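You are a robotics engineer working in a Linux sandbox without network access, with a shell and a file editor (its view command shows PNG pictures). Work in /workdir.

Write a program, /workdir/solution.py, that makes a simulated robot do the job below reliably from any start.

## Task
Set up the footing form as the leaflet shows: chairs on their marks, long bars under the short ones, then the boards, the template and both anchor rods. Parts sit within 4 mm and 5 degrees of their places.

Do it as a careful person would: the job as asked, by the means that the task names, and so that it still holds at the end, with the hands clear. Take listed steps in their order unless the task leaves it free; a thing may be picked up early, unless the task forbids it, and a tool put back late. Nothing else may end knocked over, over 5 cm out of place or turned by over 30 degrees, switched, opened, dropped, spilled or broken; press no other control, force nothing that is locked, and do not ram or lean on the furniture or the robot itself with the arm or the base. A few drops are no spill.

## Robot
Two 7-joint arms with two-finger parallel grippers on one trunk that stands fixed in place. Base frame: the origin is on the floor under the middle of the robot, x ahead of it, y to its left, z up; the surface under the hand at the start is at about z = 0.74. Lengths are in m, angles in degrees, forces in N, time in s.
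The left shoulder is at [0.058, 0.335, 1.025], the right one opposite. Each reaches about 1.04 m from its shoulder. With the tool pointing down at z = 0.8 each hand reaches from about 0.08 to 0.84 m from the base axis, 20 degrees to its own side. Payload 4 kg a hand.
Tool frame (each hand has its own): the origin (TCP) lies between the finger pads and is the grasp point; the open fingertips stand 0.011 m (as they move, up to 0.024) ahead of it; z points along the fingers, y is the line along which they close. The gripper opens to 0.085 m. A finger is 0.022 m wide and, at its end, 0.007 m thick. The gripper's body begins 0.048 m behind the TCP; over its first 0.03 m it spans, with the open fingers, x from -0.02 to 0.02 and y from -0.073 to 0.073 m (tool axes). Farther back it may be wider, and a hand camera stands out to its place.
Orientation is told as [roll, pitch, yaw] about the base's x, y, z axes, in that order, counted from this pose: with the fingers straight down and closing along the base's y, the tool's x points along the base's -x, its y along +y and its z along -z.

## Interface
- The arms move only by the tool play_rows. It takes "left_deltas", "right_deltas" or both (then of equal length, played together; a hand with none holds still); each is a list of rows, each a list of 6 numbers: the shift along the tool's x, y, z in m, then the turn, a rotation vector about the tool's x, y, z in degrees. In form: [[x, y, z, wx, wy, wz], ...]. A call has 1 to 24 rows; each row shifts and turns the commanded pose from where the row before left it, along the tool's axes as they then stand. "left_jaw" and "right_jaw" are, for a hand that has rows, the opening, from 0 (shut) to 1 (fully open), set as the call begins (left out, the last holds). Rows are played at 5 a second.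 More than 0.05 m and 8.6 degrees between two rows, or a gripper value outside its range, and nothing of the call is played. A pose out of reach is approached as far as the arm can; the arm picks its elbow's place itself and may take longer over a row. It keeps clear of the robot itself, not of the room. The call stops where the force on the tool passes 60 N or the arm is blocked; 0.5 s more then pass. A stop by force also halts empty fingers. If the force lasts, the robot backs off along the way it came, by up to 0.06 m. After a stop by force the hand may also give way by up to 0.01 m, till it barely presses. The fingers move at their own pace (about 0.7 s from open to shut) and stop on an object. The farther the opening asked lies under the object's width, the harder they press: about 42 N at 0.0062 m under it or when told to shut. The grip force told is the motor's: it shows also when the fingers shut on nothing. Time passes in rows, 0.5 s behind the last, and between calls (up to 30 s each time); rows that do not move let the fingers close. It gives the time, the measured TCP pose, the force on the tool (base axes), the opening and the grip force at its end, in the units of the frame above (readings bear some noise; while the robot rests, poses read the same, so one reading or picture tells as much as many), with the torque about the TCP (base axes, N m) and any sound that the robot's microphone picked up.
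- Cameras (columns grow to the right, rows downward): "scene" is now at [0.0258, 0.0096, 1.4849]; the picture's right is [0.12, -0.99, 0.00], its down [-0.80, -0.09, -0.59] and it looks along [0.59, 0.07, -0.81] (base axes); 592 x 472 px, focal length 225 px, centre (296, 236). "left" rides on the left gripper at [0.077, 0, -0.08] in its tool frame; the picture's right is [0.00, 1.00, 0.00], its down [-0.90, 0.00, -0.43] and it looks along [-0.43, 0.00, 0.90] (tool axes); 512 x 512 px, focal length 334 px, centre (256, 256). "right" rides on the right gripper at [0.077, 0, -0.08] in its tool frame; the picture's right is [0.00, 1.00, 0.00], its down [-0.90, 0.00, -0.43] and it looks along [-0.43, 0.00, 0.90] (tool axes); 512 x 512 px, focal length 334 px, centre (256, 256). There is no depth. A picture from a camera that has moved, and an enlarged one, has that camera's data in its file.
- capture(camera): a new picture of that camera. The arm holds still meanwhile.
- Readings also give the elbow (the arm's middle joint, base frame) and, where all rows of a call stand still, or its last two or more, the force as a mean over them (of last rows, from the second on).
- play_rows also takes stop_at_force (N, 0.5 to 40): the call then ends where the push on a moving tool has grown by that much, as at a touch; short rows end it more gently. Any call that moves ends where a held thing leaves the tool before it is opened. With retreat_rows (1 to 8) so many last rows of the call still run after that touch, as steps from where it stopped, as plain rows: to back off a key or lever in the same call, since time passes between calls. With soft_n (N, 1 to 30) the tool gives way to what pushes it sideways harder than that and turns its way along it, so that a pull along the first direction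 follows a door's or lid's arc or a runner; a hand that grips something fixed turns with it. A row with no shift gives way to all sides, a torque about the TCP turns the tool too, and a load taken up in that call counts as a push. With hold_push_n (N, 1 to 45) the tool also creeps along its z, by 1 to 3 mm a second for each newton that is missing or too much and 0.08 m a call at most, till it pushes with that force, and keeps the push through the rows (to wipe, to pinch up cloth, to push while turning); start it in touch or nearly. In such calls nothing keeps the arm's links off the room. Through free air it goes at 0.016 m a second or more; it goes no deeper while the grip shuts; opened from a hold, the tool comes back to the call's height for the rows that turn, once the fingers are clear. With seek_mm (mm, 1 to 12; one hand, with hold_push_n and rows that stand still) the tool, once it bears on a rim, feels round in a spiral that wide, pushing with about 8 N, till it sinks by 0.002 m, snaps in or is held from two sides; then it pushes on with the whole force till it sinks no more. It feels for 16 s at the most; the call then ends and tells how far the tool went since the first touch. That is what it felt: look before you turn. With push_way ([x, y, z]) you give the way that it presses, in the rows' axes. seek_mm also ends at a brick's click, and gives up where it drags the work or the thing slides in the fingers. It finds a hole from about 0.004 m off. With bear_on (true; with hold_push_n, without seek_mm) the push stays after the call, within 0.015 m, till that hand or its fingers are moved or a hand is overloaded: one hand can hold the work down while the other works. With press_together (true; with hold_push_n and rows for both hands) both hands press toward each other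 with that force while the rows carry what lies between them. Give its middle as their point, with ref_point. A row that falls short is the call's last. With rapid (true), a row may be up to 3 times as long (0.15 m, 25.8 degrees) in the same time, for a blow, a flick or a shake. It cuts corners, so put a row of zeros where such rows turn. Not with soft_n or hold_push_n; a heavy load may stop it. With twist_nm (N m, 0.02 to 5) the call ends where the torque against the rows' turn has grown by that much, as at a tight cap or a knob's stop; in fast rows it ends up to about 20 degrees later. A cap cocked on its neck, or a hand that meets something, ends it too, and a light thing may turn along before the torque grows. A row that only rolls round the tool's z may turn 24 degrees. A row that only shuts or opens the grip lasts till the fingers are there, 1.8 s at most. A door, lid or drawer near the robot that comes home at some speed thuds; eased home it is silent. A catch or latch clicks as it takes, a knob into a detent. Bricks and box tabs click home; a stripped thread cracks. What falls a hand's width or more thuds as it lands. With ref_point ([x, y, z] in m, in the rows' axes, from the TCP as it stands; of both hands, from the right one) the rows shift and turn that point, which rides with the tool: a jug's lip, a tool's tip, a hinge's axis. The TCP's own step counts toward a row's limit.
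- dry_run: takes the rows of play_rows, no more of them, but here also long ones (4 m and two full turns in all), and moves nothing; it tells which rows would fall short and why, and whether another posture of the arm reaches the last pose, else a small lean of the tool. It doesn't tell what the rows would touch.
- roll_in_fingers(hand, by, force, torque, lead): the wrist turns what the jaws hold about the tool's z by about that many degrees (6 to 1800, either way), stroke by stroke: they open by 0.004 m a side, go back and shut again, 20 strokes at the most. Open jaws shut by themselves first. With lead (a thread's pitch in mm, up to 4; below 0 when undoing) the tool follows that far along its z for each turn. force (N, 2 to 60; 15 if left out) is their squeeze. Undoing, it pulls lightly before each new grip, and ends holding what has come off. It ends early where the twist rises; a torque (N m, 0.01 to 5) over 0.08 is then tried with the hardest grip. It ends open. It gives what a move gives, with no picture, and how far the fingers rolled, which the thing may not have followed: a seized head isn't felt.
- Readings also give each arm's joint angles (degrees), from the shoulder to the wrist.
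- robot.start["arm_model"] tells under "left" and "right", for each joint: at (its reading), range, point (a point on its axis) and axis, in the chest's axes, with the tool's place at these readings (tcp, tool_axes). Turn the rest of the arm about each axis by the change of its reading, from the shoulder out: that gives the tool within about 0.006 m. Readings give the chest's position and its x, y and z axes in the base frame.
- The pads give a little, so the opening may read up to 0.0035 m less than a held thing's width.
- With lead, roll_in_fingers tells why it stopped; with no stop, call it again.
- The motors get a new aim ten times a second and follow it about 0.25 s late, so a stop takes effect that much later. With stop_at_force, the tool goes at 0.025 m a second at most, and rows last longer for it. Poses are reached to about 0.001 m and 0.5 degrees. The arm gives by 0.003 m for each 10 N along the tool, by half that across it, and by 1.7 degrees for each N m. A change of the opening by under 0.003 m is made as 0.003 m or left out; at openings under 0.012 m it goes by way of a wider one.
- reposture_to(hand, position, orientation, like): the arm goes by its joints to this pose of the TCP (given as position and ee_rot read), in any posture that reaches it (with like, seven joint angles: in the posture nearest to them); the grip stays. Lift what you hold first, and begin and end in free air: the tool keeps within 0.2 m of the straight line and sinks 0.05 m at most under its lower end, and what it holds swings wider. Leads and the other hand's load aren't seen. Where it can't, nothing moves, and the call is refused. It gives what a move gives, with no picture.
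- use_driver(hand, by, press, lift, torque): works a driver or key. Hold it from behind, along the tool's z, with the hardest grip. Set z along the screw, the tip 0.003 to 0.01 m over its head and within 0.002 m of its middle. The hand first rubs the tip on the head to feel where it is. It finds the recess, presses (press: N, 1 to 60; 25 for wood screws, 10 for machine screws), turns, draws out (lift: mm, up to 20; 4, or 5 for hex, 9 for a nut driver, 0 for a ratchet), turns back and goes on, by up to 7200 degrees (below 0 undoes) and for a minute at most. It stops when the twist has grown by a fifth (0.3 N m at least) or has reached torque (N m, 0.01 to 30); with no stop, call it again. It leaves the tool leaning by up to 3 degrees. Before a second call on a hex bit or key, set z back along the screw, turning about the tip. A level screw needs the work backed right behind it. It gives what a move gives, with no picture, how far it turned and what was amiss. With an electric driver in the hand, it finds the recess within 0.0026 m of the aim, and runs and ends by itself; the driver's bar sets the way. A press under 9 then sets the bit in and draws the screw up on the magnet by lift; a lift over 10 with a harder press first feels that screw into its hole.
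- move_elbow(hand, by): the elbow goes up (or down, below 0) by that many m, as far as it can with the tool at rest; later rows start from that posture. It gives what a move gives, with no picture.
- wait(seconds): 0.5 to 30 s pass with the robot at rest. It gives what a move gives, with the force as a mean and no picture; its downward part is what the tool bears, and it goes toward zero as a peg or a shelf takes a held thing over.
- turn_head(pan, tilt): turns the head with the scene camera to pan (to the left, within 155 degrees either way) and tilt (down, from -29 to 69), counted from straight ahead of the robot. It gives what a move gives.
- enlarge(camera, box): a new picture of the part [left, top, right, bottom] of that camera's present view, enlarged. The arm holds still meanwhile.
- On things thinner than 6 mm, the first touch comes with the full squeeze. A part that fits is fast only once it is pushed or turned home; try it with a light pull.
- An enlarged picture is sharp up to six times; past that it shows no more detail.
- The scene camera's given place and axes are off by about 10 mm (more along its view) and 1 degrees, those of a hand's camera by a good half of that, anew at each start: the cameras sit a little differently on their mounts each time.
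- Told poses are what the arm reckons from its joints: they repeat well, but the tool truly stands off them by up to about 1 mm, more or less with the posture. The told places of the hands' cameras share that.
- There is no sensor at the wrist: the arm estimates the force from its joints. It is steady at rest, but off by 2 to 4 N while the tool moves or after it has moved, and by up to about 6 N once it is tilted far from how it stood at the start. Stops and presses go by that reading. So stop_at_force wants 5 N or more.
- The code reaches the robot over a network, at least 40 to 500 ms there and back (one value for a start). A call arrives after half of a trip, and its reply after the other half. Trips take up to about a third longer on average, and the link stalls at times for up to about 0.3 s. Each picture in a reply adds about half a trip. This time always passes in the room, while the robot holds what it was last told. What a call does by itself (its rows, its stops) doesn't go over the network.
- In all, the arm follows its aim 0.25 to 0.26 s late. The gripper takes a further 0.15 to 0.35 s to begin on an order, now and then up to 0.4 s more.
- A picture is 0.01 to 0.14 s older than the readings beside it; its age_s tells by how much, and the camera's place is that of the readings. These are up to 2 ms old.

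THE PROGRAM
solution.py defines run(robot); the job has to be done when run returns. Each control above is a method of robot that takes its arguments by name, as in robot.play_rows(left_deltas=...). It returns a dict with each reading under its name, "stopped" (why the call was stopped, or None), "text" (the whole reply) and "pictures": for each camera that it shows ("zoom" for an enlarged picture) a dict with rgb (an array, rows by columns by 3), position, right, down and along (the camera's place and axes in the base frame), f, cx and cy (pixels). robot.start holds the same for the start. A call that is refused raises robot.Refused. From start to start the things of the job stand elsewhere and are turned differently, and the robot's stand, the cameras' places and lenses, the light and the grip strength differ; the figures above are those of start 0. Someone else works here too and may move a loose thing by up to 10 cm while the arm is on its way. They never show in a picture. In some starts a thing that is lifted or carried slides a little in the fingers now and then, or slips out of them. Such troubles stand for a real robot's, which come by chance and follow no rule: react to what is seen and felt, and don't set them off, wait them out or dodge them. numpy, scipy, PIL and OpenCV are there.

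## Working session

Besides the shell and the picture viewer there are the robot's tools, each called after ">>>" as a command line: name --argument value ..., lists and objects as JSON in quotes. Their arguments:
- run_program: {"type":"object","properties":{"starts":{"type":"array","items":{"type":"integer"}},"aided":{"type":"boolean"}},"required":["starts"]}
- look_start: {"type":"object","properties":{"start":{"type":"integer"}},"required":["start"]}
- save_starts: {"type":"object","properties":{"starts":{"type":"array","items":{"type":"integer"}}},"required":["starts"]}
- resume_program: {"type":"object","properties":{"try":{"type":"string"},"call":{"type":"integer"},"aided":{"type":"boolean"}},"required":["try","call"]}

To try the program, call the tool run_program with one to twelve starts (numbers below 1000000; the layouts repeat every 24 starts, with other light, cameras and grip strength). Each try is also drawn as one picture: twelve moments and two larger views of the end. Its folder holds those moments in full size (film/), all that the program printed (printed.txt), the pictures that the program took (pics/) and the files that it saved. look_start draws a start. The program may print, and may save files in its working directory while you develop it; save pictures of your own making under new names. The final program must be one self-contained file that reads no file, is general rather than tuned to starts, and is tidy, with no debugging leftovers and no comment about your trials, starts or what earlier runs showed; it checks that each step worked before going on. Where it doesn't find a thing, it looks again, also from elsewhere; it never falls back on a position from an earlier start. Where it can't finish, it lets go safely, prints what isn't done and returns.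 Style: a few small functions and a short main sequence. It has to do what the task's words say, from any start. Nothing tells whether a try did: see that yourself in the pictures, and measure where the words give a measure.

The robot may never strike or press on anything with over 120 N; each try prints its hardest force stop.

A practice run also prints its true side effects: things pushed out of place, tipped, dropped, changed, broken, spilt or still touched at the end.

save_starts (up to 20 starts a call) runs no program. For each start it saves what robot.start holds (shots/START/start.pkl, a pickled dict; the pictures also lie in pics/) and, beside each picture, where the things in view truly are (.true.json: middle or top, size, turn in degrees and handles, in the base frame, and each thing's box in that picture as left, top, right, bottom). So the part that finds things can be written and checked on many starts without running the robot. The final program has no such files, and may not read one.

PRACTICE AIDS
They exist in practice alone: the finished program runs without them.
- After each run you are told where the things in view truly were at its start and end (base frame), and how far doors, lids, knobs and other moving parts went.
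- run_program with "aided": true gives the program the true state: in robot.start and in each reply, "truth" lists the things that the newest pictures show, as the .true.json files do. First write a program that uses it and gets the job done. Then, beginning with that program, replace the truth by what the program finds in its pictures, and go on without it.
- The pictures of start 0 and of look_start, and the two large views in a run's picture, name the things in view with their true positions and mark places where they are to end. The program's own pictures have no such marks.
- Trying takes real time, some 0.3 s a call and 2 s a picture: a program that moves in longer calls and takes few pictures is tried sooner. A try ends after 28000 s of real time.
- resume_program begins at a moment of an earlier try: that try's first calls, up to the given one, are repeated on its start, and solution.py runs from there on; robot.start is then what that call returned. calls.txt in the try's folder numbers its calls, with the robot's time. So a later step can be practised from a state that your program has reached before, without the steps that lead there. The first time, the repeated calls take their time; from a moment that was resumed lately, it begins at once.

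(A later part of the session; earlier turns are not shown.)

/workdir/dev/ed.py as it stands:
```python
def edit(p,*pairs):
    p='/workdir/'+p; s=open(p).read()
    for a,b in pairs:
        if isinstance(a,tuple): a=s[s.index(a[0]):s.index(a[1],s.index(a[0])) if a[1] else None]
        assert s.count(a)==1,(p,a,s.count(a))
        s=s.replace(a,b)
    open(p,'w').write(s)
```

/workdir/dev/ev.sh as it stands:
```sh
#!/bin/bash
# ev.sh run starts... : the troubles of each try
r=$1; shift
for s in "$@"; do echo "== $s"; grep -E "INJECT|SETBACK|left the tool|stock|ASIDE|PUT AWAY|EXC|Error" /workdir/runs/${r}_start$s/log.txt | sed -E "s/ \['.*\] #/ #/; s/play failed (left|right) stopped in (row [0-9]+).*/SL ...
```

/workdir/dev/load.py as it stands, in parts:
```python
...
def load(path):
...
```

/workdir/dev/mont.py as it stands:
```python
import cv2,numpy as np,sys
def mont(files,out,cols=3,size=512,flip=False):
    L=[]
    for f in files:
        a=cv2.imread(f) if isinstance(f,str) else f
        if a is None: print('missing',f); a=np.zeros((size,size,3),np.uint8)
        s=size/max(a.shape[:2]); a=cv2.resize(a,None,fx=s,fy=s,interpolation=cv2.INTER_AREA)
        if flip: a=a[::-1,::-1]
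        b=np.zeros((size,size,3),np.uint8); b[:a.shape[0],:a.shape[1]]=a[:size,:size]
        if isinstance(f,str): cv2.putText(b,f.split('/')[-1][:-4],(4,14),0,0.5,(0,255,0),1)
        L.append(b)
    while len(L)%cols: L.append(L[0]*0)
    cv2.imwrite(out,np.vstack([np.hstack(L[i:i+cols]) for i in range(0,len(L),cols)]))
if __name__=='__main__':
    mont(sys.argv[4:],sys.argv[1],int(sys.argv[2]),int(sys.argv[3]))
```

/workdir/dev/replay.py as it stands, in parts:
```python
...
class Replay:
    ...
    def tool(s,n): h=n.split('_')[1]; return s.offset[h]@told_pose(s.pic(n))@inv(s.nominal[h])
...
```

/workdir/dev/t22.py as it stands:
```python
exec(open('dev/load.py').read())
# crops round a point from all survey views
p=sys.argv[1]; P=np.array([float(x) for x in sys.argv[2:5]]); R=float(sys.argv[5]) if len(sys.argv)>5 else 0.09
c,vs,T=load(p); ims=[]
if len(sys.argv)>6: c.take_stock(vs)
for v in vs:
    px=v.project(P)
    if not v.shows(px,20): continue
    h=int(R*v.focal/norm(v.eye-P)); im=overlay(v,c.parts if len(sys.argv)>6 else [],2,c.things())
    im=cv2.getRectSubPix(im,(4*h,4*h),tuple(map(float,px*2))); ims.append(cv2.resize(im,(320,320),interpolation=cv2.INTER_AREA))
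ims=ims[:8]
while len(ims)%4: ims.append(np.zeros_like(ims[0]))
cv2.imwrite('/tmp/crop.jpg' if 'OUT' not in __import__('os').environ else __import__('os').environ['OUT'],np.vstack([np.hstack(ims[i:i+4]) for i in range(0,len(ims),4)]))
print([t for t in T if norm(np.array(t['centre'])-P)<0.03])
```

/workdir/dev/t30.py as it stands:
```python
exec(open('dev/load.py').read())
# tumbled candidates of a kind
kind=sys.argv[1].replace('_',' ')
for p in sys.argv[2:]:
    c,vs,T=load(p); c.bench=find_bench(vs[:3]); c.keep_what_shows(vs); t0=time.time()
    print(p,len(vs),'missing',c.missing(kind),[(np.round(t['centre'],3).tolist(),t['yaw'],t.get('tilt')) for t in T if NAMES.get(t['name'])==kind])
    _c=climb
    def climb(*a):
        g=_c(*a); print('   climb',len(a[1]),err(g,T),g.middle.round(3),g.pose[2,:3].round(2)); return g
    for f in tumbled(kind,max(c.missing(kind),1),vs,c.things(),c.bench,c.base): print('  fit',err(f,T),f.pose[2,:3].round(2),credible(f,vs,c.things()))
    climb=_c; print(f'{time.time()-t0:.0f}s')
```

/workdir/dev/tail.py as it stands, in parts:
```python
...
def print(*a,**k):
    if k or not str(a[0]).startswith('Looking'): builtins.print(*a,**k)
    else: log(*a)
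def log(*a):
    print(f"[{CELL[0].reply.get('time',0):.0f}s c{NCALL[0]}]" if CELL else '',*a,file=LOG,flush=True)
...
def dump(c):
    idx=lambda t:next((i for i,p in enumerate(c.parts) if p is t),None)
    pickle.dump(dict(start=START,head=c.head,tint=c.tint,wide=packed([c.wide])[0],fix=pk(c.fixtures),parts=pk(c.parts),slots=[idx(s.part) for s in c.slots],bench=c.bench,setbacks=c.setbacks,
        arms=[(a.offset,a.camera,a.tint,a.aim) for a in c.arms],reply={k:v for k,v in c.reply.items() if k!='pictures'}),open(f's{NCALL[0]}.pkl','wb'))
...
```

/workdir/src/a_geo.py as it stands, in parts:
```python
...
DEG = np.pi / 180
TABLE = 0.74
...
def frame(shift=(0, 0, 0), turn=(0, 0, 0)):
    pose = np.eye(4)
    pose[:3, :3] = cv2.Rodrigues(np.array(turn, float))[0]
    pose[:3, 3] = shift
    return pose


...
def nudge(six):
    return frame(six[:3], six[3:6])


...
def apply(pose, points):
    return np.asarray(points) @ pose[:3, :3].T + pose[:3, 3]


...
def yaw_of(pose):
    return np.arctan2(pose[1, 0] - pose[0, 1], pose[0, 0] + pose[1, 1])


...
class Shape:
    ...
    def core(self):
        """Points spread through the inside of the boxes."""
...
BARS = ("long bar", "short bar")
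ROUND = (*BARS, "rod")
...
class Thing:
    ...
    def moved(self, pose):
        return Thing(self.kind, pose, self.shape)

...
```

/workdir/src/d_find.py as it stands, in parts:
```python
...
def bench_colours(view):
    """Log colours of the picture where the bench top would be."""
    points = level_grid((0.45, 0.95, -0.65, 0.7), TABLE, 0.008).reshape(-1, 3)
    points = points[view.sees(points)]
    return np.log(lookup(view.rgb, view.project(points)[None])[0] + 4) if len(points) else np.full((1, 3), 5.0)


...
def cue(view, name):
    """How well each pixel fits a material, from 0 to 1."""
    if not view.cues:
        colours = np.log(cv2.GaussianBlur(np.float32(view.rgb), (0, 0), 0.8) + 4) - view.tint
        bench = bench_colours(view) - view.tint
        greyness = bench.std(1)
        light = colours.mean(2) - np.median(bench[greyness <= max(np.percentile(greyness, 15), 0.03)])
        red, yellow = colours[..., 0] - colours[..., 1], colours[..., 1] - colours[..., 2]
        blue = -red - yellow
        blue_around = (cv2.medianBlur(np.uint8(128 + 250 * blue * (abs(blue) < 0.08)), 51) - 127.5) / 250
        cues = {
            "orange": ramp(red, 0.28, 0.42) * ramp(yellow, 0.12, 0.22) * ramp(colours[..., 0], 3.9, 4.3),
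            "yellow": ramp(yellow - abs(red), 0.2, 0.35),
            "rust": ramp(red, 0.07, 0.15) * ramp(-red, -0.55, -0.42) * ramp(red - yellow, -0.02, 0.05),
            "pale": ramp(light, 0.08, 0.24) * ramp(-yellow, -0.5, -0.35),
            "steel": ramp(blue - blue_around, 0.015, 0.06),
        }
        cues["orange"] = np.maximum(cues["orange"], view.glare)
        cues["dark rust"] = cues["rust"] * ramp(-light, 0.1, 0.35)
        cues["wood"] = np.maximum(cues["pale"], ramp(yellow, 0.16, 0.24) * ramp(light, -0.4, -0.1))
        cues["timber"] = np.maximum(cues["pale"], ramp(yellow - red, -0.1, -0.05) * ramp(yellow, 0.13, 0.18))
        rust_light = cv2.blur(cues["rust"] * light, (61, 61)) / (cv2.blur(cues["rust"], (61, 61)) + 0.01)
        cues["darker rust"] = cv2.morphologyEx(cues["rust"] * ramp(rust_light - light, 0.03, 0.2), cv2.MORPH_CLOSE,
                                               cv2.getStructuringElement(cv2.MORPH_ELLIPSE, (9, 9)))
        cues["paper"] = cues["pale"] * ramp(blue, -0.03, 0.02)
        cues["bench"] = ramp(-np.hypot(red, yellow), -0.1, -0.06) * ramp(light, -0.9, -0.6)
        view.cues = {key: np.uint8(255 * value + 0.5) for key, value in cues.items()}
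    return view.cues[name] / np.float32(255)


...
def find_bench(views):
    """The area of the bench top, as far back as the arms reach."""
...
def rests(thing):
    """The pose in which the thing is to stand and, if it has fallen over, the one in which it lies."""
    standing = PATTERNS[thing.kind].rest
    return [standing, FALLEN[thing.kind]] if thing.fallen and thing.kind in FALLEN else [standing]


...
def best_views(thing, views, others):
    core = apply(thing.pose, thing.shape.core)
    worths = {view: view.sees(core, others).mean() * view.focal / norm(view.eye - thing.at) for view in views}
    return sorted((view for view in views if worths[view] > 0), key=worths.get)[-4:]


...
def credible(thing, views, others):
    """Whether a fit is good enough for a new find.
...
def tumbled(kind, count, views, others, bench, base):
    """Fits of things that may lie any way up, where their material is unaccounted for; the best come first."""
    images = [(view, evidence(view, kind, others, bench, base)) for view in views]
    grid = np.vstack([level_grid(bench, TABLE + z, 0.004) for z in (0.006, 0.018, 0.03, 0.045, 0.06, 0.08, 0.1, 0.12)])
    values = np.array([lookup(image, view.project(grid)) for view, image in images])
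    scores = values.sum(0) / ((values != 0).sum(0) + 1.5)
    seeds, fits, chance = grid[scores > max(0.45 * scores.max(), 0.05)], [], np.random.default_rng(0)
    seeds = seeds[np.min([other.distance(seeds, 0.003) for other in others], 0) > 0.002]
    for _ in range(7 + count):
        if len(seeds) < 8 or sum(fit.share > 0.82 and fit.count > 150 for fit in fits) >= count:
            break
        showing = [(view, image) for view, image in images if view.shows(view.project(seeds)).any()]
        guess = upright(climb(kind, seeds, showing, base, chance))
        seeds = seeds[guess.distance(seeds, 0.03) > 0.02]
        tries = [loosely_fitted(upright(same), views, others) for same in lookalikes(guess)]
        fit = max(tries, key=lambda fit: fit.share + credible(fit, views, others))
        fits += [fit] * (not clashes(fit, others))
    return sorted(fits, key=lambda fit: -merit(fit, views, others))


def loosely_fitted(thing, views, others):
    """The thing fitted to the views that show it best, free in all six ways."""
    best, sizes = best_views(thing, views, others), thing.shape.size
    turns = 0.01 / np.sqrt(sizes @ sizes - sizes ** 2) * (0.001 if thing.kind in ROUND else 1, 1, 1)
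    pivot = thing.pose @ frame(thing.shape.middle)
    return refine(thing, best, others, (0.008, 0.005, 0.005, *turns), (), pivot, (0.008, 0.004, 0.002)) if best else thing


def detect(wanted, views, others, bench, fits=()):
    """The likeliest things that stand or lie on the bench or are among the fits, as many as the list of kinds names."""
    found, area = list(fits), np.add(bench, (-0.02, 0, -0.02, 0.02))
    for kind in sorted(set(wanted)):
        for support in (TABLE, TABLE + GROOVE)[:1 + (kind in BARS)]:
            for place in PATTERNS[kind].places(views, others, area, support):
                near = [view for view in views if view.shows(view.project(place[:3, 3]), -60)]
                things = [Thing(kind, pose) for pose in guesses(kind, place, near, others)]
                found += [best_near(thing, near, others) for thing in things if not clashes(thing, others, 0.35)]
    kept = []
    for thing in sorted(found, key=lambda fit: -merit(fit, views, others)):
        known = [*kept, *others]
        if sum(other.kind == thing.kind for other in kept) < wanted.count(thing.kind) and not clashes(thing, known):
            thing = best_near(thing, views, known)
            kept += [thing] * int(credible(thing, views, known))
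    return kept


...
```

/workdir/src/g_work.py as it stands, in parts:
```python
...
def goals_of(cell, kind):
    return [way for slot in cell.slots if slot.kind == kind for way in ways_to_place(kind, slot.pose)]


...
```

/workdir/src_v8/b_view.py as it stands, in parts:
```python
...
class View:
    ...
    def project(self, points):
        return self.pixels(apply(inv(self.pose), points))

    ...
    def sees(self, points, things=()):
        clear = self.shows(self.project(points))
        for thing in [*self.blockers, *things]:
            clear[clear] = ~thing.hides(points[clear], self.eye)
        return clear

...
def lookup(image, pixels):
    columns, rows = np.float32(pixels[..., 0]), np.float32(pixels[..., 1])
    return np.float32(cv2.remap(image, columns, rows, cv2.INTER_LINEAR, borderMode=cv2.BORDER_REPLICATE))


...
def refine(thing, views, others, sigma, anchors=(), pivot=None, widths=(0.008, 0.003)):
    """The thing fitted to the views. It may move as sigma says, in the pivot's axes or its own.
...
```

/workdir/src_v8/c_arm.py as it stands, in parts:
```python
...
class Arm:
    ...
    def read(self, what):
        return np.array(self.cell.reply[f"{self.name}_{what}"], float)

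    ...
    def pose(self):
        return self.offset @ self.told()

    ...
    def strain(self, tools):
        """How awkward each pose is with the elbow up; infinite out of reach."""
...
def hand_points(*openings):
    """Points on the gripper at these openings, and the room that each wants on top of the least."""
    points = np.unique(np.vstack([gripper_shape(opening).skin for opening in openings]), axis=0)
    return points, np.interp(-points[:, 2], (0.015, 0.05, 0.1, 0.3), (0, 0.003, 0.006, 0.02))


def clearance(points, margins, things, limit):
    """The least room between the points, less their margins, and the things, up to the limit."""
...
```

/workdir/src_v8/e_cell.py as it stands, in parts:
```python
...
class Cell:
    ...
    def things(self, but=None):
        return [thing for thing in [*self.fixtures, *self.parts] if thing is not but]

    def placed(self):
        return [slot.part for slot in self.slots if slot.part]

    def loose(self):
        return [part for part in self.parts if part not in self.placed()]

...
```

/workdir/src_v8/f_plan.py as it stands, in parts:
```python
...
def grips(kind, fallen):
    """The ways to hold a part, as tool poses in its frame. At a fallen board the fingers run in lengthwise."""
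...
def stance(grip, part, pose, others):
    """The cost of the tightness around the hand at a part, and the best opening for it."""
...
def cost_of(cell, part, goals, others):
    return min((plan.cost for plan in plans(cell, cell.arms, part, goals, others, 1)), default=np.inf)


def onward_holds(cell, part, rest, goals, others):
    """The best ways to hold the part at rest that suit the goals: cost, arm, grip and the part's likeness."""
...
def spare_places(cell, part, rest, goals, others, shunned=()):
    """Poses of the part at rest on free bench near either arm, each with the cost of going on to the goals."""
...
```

View /tmp/crop.jpg

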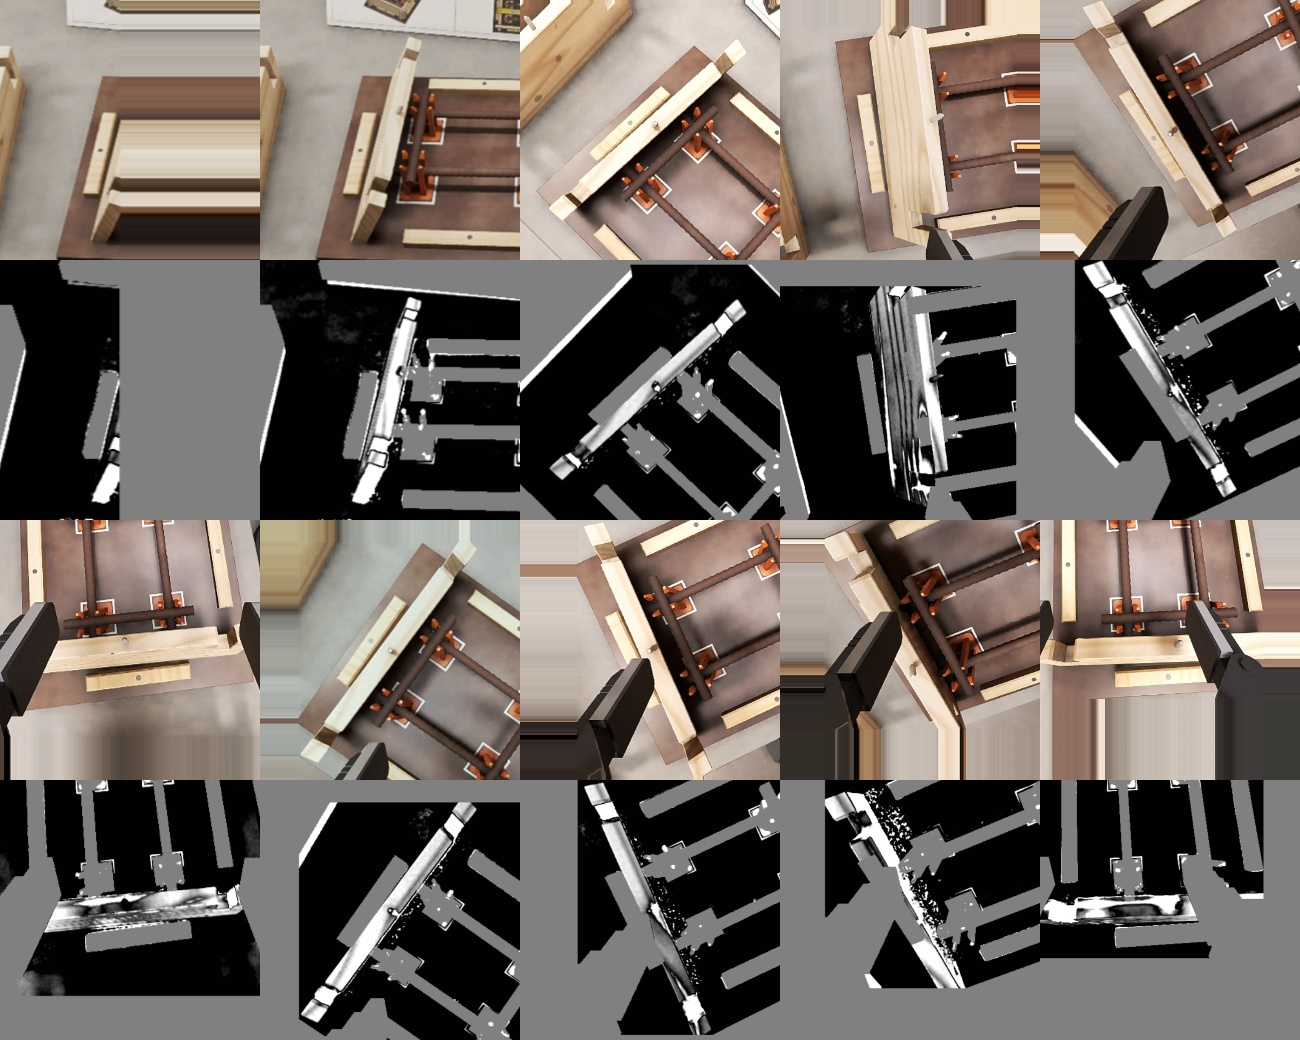

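```bash
cd /workdir; cat > dev/t34.py <<'EOF'
exec(open('dev/load.py').read())
# colour statistics of wood, plate, bench
D={'wood':[],'plate':[],'bench':[],'bar':[]}; rng=np.random.default_rng(0)
for d in sorted(glob.glob('runs/02[35]_start*')):
    P=sorted(glob.glob(d+'/data[1-2].pkl'))
    if not P: continue
    c,vs,T=load(P[0]); c.bench=find_bench(vs[:3])
    for v in vs:
        col=np.log(cv2.GaussianBlur(np.float32(v.rgb),(0,0),.8)+4)-v.tint; b=bench_colours(v)-v.tint; g=b.std(1)
        light=col.mean(2)-np.median(b[g<=max(np.percentile(g,15),.03)]); F=np.dstack([light,col[...,0]-col[...,1],col[...,1]-col[...,2]])
        def add(k,pts,oth):
            pts=pts[v.sees(pts,oth)]
            if len(pts): D[k].append(np.c_[lookup(F,v.project(pts)[None])[0],np.full(len(pts),int(d[-3:]))])
        for t in c.parts:
            if t.kind.endswith('board') or t.kind in BARS: add('wood' if 'board' in t.kind else 'bar',apply(t.pose,t.shape.core[rng.choice(len(t.shape.core),40)]),[o for o in c.things() if o is not t])
        add('plate',apply(c.base.pose,np.c_[rng.uniform(-.18,.18,150),rng.uniform(-.15,.15,150),np.full(150,.001)]),c.things())
        add('bench',np.c_[rng.uniform(.45,.85,200),rng.uniform(-.6,.65,200),np.full(200,.741)],c.things())
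pickle.dump({k:np.vstack(x) for k,x in D.items()},open('/tmp/col.pkl','wb'))
EOF
python3 dev/t34.py; cat > /tmp/p.py <<'EOF'
import pickle,numpy as np,cv2
D=pickle.load(open('/tmp/col.pkl','rb')); ims=[]
for fx,fy,rx,ry in ((lambda a:a[:,1],lambda a:a[:,2],(-.1,.5),(-.1,.5)),(lambda a:a[:,2]-a[:,1],lambda a:a[:,0],(-.3,.3),(-1.8,.6)),(lambda a:a[:,2]+a[:,1],lambda a:a[:,0],(-.2,.8),(-1.8,.6))):
    im=np.zeros((100,100,3))
    for i,k in enumerate(('bench','wood','plate')):
        h=np.histogram2d(fy(D[k]),fx(D[k]),100,[ry,rx])[0]; im[...,i]=np.clip((h/len(D[k])/0.003)**.5,0,1)
    ims.append(cv2.resize(np.uint8(im[::-1]*255),(480,480),interpolation=0)); cv2.putText(ims[-1],f'x{rx} y{ry}',(5,15),0,.5,(255,255,255))
cv2.imwrite('/tmp/crop.jpg',np.hstack(ims)); print({k:len(v) for k,v in D.items()})
EOF
python3 /tmp/p.py
```

```text
{'wood': 13294, 'plate': 15686, 'bench': 11496, 'bar': 16472}
```

View /tmp/crop.jpg

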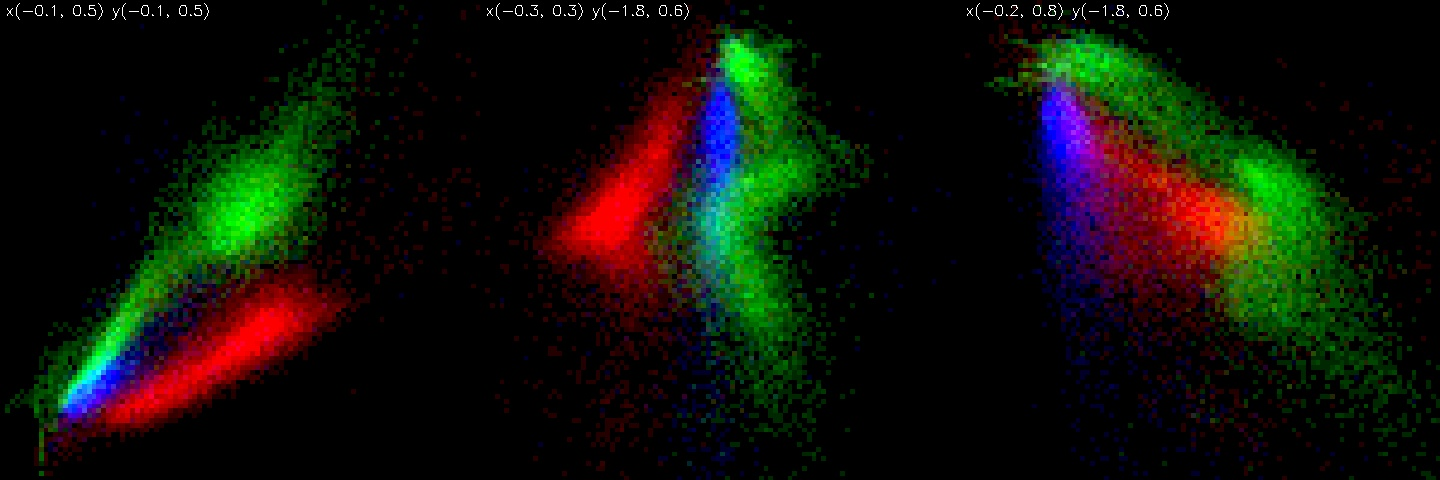

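```bash
cd /workdir; cat > /tmp/p.py <<'EOF'
import pickle,numpy as np
D=pickle.load(open('/tmp/col.pkl','rb'))
ramp=lambda v,a,b:np.clip((v-a)/(b-a),0,1)
def old(l,r,y): return np.maximum(ramp(l,.08,.24)*ramp(-y,-.5,-.35),ramp(y-r,-.1,-.05)*ramp(y,.13,.18))
C={'old':old}
for k,a,b in((1.2,.12,.28),(1.5,.15,.3),(1.5,.1,.25),(2,.2,.35)):
    C[k,a,b]=lambda l,r,y,k=k,a=a,b=b:ramp(y-r,-.08,-.03)*np.maximum(ramp(l+k*(r+y),a,b),ramp(y,.13,.18))
for k,a,b in((3,.15,.3),(2.5,.12,.28),(3,.2,.35)):
    C['y',k,a,b]=lambda l,r,y,k=k,a=a,b=b:ramp(y-r,-.08,-.03)*np.maximum(ramp(l+k*y,a,b),ramp(y,.13,.18))
for n,f in C.items():
    o=[]
    for k in ('wood','plate','bench'):
        v=f(*D[k][:,:3].T); per=[v[D[k][:,3]==s].mean() for s in np.unique(D[k][:,3])]
        o.append(f'{k} {v.mean():.3f} worst {min(per) if k=="wood" else max(per):.3f}')
    print(n,*o)
EOF
python3 /tmp/p.py
```

```text
old wood 0.899 worst 0.798 plate 0.045 worst 0.076 bench 0.038 worst 0.133
(1.2, 0.12, 0.28) wood 0.935 worst 0.743 plate 0.038 worst 0.066 bench 0.030 worst 0.124
(1.5, 0.15, 0.3) wood 0.936 worst 0.735 plate 0.037 worst 0.063 bench 0.026 worst 0.118
(1.5, 0.1, 0.25) wood 0.955 worst 0.794 plate 0.044 worst 0.067 bench 0.039 worst 0.140
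(2, 0.2, 0.35) wood 0.926 worst 0.718 plate 0.036 worst 0.059 bench 0.022 worst 0.110
('y', 3, 0.15, 0.3) wood 0.954 worst 0.802 plate 0.034 worst 0.061 bench 0.027 worst 0.123
('y', 2.5, 0.12, 0.28) wood 0.953 worst 0.809 plate 0.036 worst 0.063 bench 0.031 worst 0.129
('y', 3, 0.2, 0.35) wood 0.933 worst 0.744 plate 0.031 worst 0.058 bench 0.021 worst 0.110
```

```bash
cd /workdir; cat > /tmp/e.py <<'EOF'
exec(open('dev/ed.py').read())
edit('src/d_find.py',
('''        cues["timber"] = np.maximum(cues["pale"], ramp(yellow - red, -0.1, -0.05) * ramp(yellow, 0.13, 0.18))
''','''        cues["timber"] = ramp(yellow - red, -0.08, -0.03) * ramp(np.maximum(light, -0.24) + 3 * yellow, 0.15, 0.3)
'''))
EOF
python3 /tmp/e.py; (python3 dev/t30.py short_board runs/025_start165/data{5,6,7,8}.pkl runs/023_start129/data6.pkl > /tmp/a.txt &  (python3 dev/t30.py short_board runs/025_start156/data{2,3,4}.pkl; python3 dev/t30.py long_board runs/025_start166/data{3,4}.pkl runs/023_start129/data2.pkl ) > /tmp/b.txt; wait); cat /tmp/a.txt /tmp/b.txt | grep -v climb | grep -v "s0\.[0-3]" | cut -c1-200
```

```text
runs/025_start165/data5.pkl 25 missing 1 [([0.635, 0.16, 0.804], -3.0, 24), ([0.63, 0.342, 0.792], 3.0, 0)]
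  fit short board [-0.1 -0.7  2.1] dy0.3 s0.79/1043 [-0.01  0.43  0.9 ] True
  fit short board [ 0.4 -0.8  3.3] dy0.5 s0.77/1122 [ 0.03 -0.43  0.9 ] True
  fit short board [-43.6   7.9  -9.3] dy13.6 s0.66/819 [-0.05 -0.43 -0.9 ] True
  fit short board [-1.4 -5.2 -1. ] dy-0.1 s0.49/1098 [0.01 0.55 0.84] False
  fit short board [-1.7 -7.1 -4. ] dy-0.1 s0.44/1212 [-0.   -0.63  0.78] False
  fit short board [  1.2   3.4 -10.4] dy3.5 s0.41/1056 [-0.02 -0.57 -0.82] False
24s
runs/025_start165/data6.pkl 31 missing 1 [([0.635, 0.159, 0.803], -3.0, 25), ([0.63, 0.342, 0.792], 3.0, 0)]
  fit short board [-0.3 -0.1 -1.6] dy0.2 s0.93/1090 [-0.   -0.43  0.9 ] True
  fit short board [-0.4 -5.4 -0.6] dy-0.3 s0.55/1122 [ 0.   -0.58  0.82] False
  fit short board [-0.3 -4.1 -1.6] dy-1.5 s0.54/1162 [-0.02  0.57  0.82] False
9s
runs/025_start165/data7.pkl 25 missing 1 [([0.635, 0.159, 0.803], -3.0, 25), ([0.63, 0.342, 0.792], 3.0, 0)]
  fit short board [ 0.2  0.5 -1.8] dy-0.0 s0.94/1251 [-0.   -0.43  0.9 ] True
  fit short board [-0.2 -4.8  7.3] dy-0.9 s0.58/1185 [-0.05 -0.46  0.89] False
5s
runs/025_start165/data8.pkl 31 missing 1 [([0.635, 0.159, 0.803], -3.0, 25), ([0.63, 0.342, 0.792], 3.0, 0)]
  fit short board [-78.8  -0.7  14.5] dy53.7 s0.48/759 [-0.24 -0.54 -0.81] False
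  fit short board [-0.4 -1.6  0.9] dy0.0 s0.46/1272 [ 0.   -0.59  0.81] False
  fit short board [  0.6   8.6 -11.6] dy1.3 s0.45/1045 [-0.01 -0.59 -0.8 ] False
  fit short board [13.9 -6.2 -6.6] dy0.0 s0.42/1292 [-0.   -0.7   0.71] False
  fit short board [1.2 4.3 0.2] dy-65.8 s0.40/933 [ 0.15 -0.26 -0.95] False
23s
runs/023_start129/data6.pkl 16 missing 1 [([0.613, -0.22, 0.804], 0.0, 0), ([0.602, 0.018, 0.802], -10.0, 28)]
  fit short board [121.3 109.1 -20.3] dy-31.0 s0.48/1046 [-0.24  0.95  0.21] False
  fit short board [122.3 106.8 -26.8] dy-27.2 s0.47/1044 [ 0.18 -0.96  0.21] False
10s
runs/025_start156/data2.pkl 16 missing 1 [([0.636, 0.336, 0.792], 0.0, 0), ([0.617, 0.001, 0.801], 0.0, 33)]
  fit short board [ 0.8 -0.6 -1.5] dy-0.2 s0.90/1072 [-0.   -0.54  0.84] True
  fit short board [  0.7  -9.2 -14.7] dy-0.4 s0.71/1027 [-0.    0.54 -0.84] True
4s
runs/025_start156/data3.pkl 25 missing 1 [([0.636, 0.336, 0.792], 0.0, 0), ([0.617, 0.001, 0.801], 0.0, 33)]
  fit short board [ 0.3 -0.6 -1.7] dy0.0 s0.84/1296 [-0.   -0.54  0.84] True
  fit short board [  0.4  -9.  -14.5] dy-0.2 s0.70/1160 [ 0.   -0.53 -0.85] True
  fit short board [  0.6  -8.9 -15. ] dy0.5 s0.67/1160 [ 0.    0.53 -0.85] True
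9s
runs/025_start156/data4.pkl 31 missing 1 [([0.636, 0.336, 0.792], 0.0, 0), ([0.617, 0.004, 0.802], 7.0, 28)]
  fit short board [-0.  -0.5 -1.4] dy0.1 s0.87/1357 [-0.    0.48  0.88] True
  fit short board [  1.   -7.7 -14.1] dy0.4 s0.73/1210 [-0.   -0.47 -0.88] True
8s
runs/025_start166/data3.pkl 19 missing 2 [([0.653, 0.426, 0.762], -5.0, 73), ([0.648, 0.493, 0.749], -5.0, 90)]
20s
runs/025_start166/data4.pkl 19 missing 2 [([0.653, 0.426, 0.762], -5.0, 73), ([0.648, 0.493, 0.749], -5.0, 90)]
  fit long board [0.9 0.4 0.5] dy-0.2 s0.95/1120 [ 0.01 -0.95  0.32] True
  fit long board [0.9 0.4 0.5] dy-0.2 s0.94/1121 [-0.01  0.95  0.32] True
6s
runs/023_start129/data2.pkl 16 missing 2 [([0.725, 0.201, 0.768], -11.0, 90), ([0.667, 0.259, 0.749], -23.0, 90)]
17s
```

```bash
cd /workdir; cat > /tmp/e.py <<'EOF'
exec(open('dev/ed.py').read())
edit('src/d_find.py',
('''        fit = max(tries, key=lambda fit: fit.share + credible(fit, views, others))
''','''        fit = max(tries, key=lambda fit: fit.share + credible(fit, views, others))
        for jolt in chance.normal(0, 1.5, (10, 6)):
            if 0.36 < fit.share < 0.82:
                fit = max(fit, loosely_fitted(fit, views, others, jolt), key=lambda fit: fit.share)
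'''),
(('def loosely_fitted(','def detect('),'''def loosely_fitted(thing, views, others, jolt=np.zeros(6)):
    """The thing fitted to the views that show it best, free in all six ways; the jolt gives it another start."""
    best, sizes = best_views(thing, views, others), thing.shape.size
    turns = 0.01 / np.sqrt(sizes @ sizes - sizes ** 2) * (0.001 if thing.kind in ROUND else 1, 1, 1)
    sigma, middle = np.r_[0.008, 0.005, 0.005, turns], frame(thing.shape.middle)
    pivot = thing.pose @ middle @ nudge(jolt * sigma)
    return refine(thing.moved(pivot @ inv(middle)), best, others, sigma, (), pivot, (0.008, 0.004, 0.002)) if best else thing


'''))
EOF
python3 /tmp/e.py; (python3 dev/t30.py short_board runs/025_start165/data{5,8}.pkl runs/023_start129/data{6,7}.pkl > /tmp/a.txt &  (python3 dev/t30.py long_board runs/025_start166/data{3,5}.pkl runs/023_start129/data{2,3}.pkl ) > /tmp/b.txt; wait); cat /tmp/a.txt /tmp/b.txt | grep -v climb | grep -v "s0\.[0-4]" | cut -c1-200;  OUT=/tmp/a.jpg python3 dev/t22.py runs/025_start166/data6.pkl 0.7 0.39 0.76 0.22 fit
```

```text
runs/025_start165/data5.pkl 25 missing 1 [([0.635, 0.16, 0.804], -3.0, 24), ([0.63, 0.342, 0.792], 3.0, 0)]
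  fit short board [-0.1  0.6 -2.2] dy-0.1 s0.94/903 [0.01 0.4  0.92] True
  fit short board [ 20.9   6.6 -16. ] dy-1.4 s0.73/824 [ 0.01 -0.42 -0.91] True
10s
runs/025_start165/data8.pkl 31 missing 1 [([0.635, 0.159, 0.803], -3.0, 25), ([0.63, 0.342, 0.792], 3.0, 0)]
  fit short board [-0.2  0.4 -2. ] dy0.1 s0.90/1184 [-0.   -0.43  0.9 ] True
  fit short board [  0.1   6.8 -15.5] dy-1.0 s0.78/1052 [ 0.   -0.43 -0.91] True
12s
runs/023_start129/data6.pkl 16 missing 1 [([0.613, -0.22, 0.804], 0.0, 0), ([0.602, 0.018, 0.802], -10.0, 28)]
  fit short board [135.3 124.9  -3.8] dy-8.8 s0.73/1092 [-0.27 -0.91  0.31] True
  fit short board [138.7 124.8   1.4] dy-9.8 s0.62/1183 [0.25 0.9  0.35] False
25s
runs/023_start129/data7.pkl 16 missing 1 [([0.613, -0.22, 0.804], 0.0, 0), ([0.602, 0.018, 0.802], -10.0, 28)]
  fit short board [  4.  239.2 -54.5] dy-16.1 s0.76/1196 [ 0.    1.   -0.01] True
  fit short board [  3.9 239.3 -54.4] dy-16.1 s0.76/1198 [-0.   -1.   -0.01] True
  fit short board [  4.  239.2 -54.5] dy-16.1 s0.76/1196 [ 0.    1.   -0.01] True
  fit short board [  3.9 239.2 -54.3] dy-16.1 s0.76/1199 [ 0.    1.   -0.01] True
  fit short board [  3.9 239.3 -54.5] dy-16.0 s0.76/1198 [ 0.01  1.   -0.01] True
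  fit short board [  3.9 239.4 -54.6] dy-16.0 s0.76/1196 [ 0.01  1.   -0.01] True
  fit short board [  3.6 239.5 -54.7] dy-15.9 s0.75/1202 [ 0.01  1.   -0.01] True
  fit short board [  6.6 239.2 -55.9] dy-16.3 s0.73/1203 [ 0.01 -1.   -0.02] True
40s
runs/025_start166/data3.pkl 19 missing 2 [([0.653, 0.426, 0.762], -5.0, 73), ([0.648, 0.493, 0.749], -5.0, 90)]
19s
runs/025_start166/data5.pkl 19 missing 2 [([0.653, 0.427, 0.762], -5.0, 73), ([0.647, 0.493, 0.749], -5.0, 90)]
18s
runs/023_start129/data2.pkl 16 missing 2 [([0.725, 0.201, 0.768], -11.0, 90), ([0.667, 0.259, 0.749], -23.0, 90)]
41s
runs/023_start129/data3.pkl 16 missing 2 [([0.779, 0.306, 0.8], -133.0, 5), ([0.667, 0.259, 0.749], -23.0, 90)]
  fit long board [-0.7 -0.5 -1.2] dy0.1 s0.87/1199 [-0.    1.    0.01] True
  fit long board [-0.6 -0.4 -0.7] dy0.1 s0.85/1190 [ 0.   -1.    0.01] True
5s
[]
```

View /tmp/a.jpg

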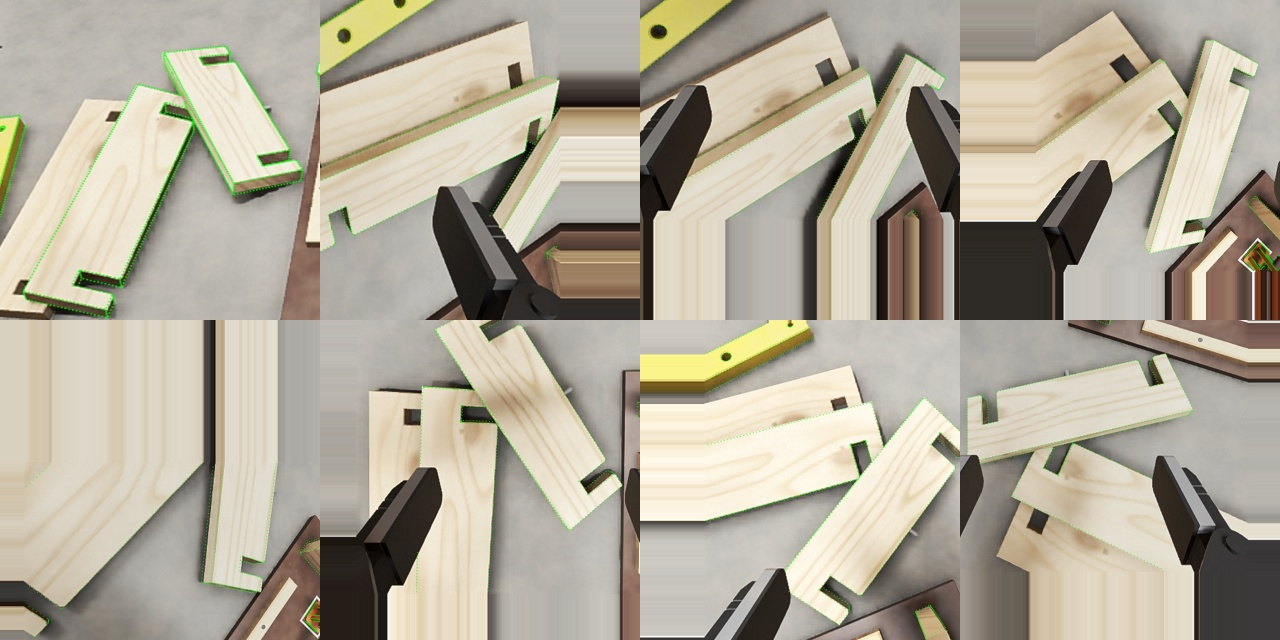

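```bash
cd /workdir; W=200 N=60 dev/ev.sh 025 167; grep -n "INJECT" runs/025_start16[0-4]/log.txt | cut -c1-140 | sed 's/runs\/025_start//; s/log.txt//'; cat > /tmp/t.py <<'EOF'
exec(open('dev/load.py').read())
c,vs,T=load('runs/025_start166/data7.pkl'); c.bench=find_bench(vs[:3])
part=[p for p in c.parts if p.kind=='short board' and p.fallen][0]; print(part.pose.round(2)); others=c.things(but=part)
for g in grips(part.kind,True):
    t=part.pose@g.tool
    if t[2,2]<-.45:
        s=min(a.strain(t) for a in c.arms); pts,m=hand_points(round(g.width,3),round(g.width+.008,3)); 
        if g.tool[0,3]>0 or abs(g.tool[0,3])>.1:
            P=apply(t,pts); print(g.tool[:3,3].round(3),t[:3,2].round(2),f'strain {s:.1f} low {((P[:,2]-m).min()-TABLE)*1000:.1f} room {clearance(P,m,others,.01)*1000:.1f}',stance(g,part,part.pose,others)) if s<np.inf else 0
EOF
python3 /tmp/t.py | head -40
```

```text
== 167
[c79] stock 15 4 placed 0 []
[c349] ASIDE rod
[c370] INJECT rod [ 0.759 -0.285 0.872] open 0.0036
[c431] stock 15 4 placed 8 [] | NEW rod [-0. -0.5 -4.6] dy12.9 s0.91/532 at [ 0.766 -0.239 0.788] up [ 0.12 -0.01 0.99]
[c431] ASIDE rod
[c431] ASIDE rod
[c446] ! the fingers met something on the way to the rod #43
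[c490] stock 14 4 placed 8 ['rod']
[c490] ASIDE rod
[c502] ! the fingers met something on the way to the rod #46
[c550] stock 14 4 placed 8 ['rod']
[c550] ASIDE rod
[c657] INJECT long board [0.737 0.066 0.919] open 0.0104
[c725] stock 15 4 placed 10 [] | NEW long board [-0.1 0.6 -1.9] dy-0.2 s0.71/1106 at [0.826 0.121 0.747] up [-0. 1. -0.] | NEW rod [ 0.4 0.3 -3.6] dy9.9 s0.89/532 at [ 0.765 -0.24 0.789] up [ 0.13 -0.
[c725] ASIDE long board
[c747] ASIDE long board
[c895] INJECT rod [ 0.67 -0.222 0.97 ] open 0.0053
[c982] stock 15 4 placed 12 [] | NEW long bar [ -2.5 27.8 -29.7] dy0.1 s0.80/316 at [0.574 0.088 0.758] up [-0. -0. 1.] | NEW rod [-0. -0.3 -0.4] dy-37.3 s0.83/526 at [ 0.659 -0.276 0.76 ] up [-0.21 0
[c982] ASIDE template
[c986] ! the long bar is not where it should be #84
[c1049] stock 15 4 placed 12 []
[c1049] ASIDE template
[c1071] ASIDE long board
[c1077] ! the long bar is not where it should be #87
[c1122] stock 15 4 placed 11 []
[c1122] ASIDE long board
[c1144] ASIDE long board
[c1171] ASIDE short board
[c1195] INJECT short board [0.709 0.321 0.914] open 0.0115
[c1283] stock 15 4 placed 9 [] | NEW short board [ 0.6 1.2 -0.7] dy2.4 s0.96/1137 at [0.669 0.34 0.761] up [0.05 0.99 0.1 ] | NEW long bar [0.4 0.9 0. ] dy0.0 s0.84/391 at [0.576 0.061 0.788] up [-0. 
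[c1283] ASIDE rod
[c1307] ASIDE rod
[c1333] ASIDE short board
160/:55:[373s c258] INJECT long bar [ 0.578 -0.045  0.871] open 0.004
160/:92:[666s c426] INJECT chair [ 0.592 -0.024  0.882] open 0.0231
160/:128:[908s c603] INJECT long bar [ 0.647 -0.414  0.87 ] open 0.0044
160/:137:[1020s c681] INJECT long bar [0.587 0.05  0.87 ] open 0.0044
161/:45:[363s c223] INJECT long bar [ 0.607 -0.16   0.87 ] open 0.0043
161/:63:[558s c333] INJECT long bar [ 0.605 -0.077  0.861] open 0.004
162/:27:[242s c156] INJECT chair [ 0.562 -0.313  0.882] open 0.0232
162/:47:[508s c332] INJECT chair [ 0.586 -0.515  0.872] open 0.0228
162/:83:[796s c507] INJECT long bar [ 0.688 -0.049  0.869] open 0.004
162/:230:[2112s c1272] INJECT long bar [ 0.591 -0.288  0.771] open 0.0044
163/:84:[497s c349] INJECT rod [ 0.856 -0.151  0.863] open 0.0043
163/:131:[786s c539] INJECT long board [0.606 0.362 0.931] open 0.0104
163/:168:[1035s c719] INJECT rod [ 0.717 -0.201  0.965] open 0.0041
164/:99:[593s c389] INJECT short board [0.548 0.082 0.92 ] open 0.0118
164/:157:[948s c619] INJECT template [0.644 0.289 0.89 ] open 0.0304
164/:189:[1294s c813] INJECT rod [ 0.667 -0.496  0.948] open 0.0034
[[ 0.86  0.14  0.49  0.76]
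 [ 0.51 -0.24 -0.82  0.35]
 [ 0.    0.96 -0.28  0.77]
 [ 0.    0.    0.    1.  ]]
[-0.131  0.018  0.057] [ 0.25 -0.41 -0.88] strain 1.9 low 8.0 room 8.4 (np.float64(4.554077799058936), 0.028)
[-0.131  0.02   0.058] [ 0.17 -0.28 -0.95] strain 2.2 low 8.9 room 7.1 (np.float64(1.7665965092035778), 0.032)
[-0.131  0.018  0.066] [-0.14  0.24 -0.96] strain 0.8 low 4.9 room 0.6 (inf, 0)
[-0.131  0.018  0.066] [-0.14  0.24 -0.96] strain 4.2 low 4.9 room 8.6 (np.float64(1.6899987000003025), 0.032)
[-0.131  0.02   0.061] [ 0.04 -0.06 -1.  ] strain 0.1 low 10.0 room 7.8 (np.float64(1.6899987000003025), 0.032)
[-0.131  0.02   0.058] [ 0.17 -0.28 -0.95] strain 0.1 low 8.9 room 7.1 (np.float64(1.7665965092035778), 0.032)
[-0.131  0.018  0.057] [ 0.25 -0.41 -0.88] strain 0.1 low 8.0 room 8.4 (np.float64(4.554077799058936), 0.028)
[-0.131  0.021  0.056] [ 0.3  -0.5  -0.81] strain 1.7 low 11.2 room 10.0 (np.float64(2.410886343634669), 0.028)
[-0.131  0.022  0.057] [ 0.25 -0.41 -0.88] strain 1.9 low 11.9 room 10.0 (np.float64(1.6899987000003025), 0.032)
[-0.131  0.024  0.059] [ 0.17 -0.28 -0.95] strain 2.3 low 12.7 room 9.4 (np.float64(1.6899987000003025), 0.032)
[-0.131  0.022  0.066] [-0.14  0.24 -0.96] strain 0.9 low 8.8 room 0.1 (inf, 0)
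[-0.131  0.022  0.066] [-0.14  0.24 -0.96] strain 4.3 low 8.8 room 9.6 (np.float64(1.5952199504662001), 0.032)
[-0.131  0.024  0.061] [ 0.04 -0.06 -1.  ] strain 0.1 low 13.8 room 7.8 (np.float64(1.6897900592763744), 0.032)
[-0.131  0.024  0.059] [ 0.17 -0.28 -0.95] strain 0.1 low 12.7 room 9.4 (np.float64(1.6899987000003025), 0.032)
[-0.131  0.022  0.057] [ 0.25 -0.41 -0.88] strain 0.1 low 11.9 room 10.0 (np.float64(1.6899987000003025), 0.032)
[-0.131  0.021  0.056] [ 0.3  -0.5  -0.81] strain 0.2 low 11.2 room 10.0 (np.float64(2.410886343634669), 0.028)
```

```bash
cd /workdir; cat > /tmp/t.py <<'EOF'
exec(open('dev/load.py').read())
cell,vs,T=load('runs/025_start166/data7.pkl'); cell.bench=find_bench(vs[:3])
part=[p for p in cell.parts if p.kind=='short board' and p.fallen][0]; waiting=[p for p in cell.parts if p.fallen]
stages, around = [goals_of(cell, part.kind)], [*cell.things(but=part)]
for rest in rests(part):
    print('holds',len(onward_holds(cell,part,rest,stages[-1],[o for o in around if o not in cell.loose()])))
    stages.append(stages[-1] and spare_places(cell, part, rest, stages[-1], around, waiting)); print(len(stages[-1]))
    print(cost_of(cell,part,stages[-1],around) if stages[-1] else 0)
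    print(sorted({(round(p[0,3],2),round(p[1,3],2),round(yaw_of(p@inv(rest))/DEG),round(c,1)) for p,c in stages[-1]})[:40])
print([(t.kind,t.middle.round(2).tolist()) for t in cell.things() if t not in cell.placed()],cell.bench)
EOF
python3 /tmp/t.py | sed 's/np.float64//g'
```

```text
holds 32
20
inf
[((0.54), (-0.46), -68, (6.8)), ((0.54), (-0.46), 112, (6.8)), ((0.58), (-0.42), -135, (6.6)), ((0.58), (-0.42), 45, (6.6)), ((0.62), (-0.58), 0, (5.3)), ((0.62), (-0.58), 180, (5.3)), ((0.66), (-0.54), -158, (6.1)), ((0.66), (-0.54), 23, (6.1)), ((0.78), (-0.42), -113, (6.1)), ((0.78), (-0.42), 68, (6.1))]
holds 28
0
0
[]
[('casting board', [0.65, 0.05, 0.75]), ('leaflet', [1.0, 0.06, 0.88]), ('rod block', [0.73, -0.28, 0.76]), ('bar rest', [0.58, -0.24, 0.75]), ('template', [0.62, 0.6, 0.75]), ('rod', [0.7, -0.43, 0.75]), ('rod', [0.62, -0.46, 0.75]), ('short board', [0.79, 0.31, 0.76]), ('long board', [0.65, 0.42, 0.76])] ((0.4280000000000001), 1.06, (-0.6439999999999998), (0.7480000000000014))
```

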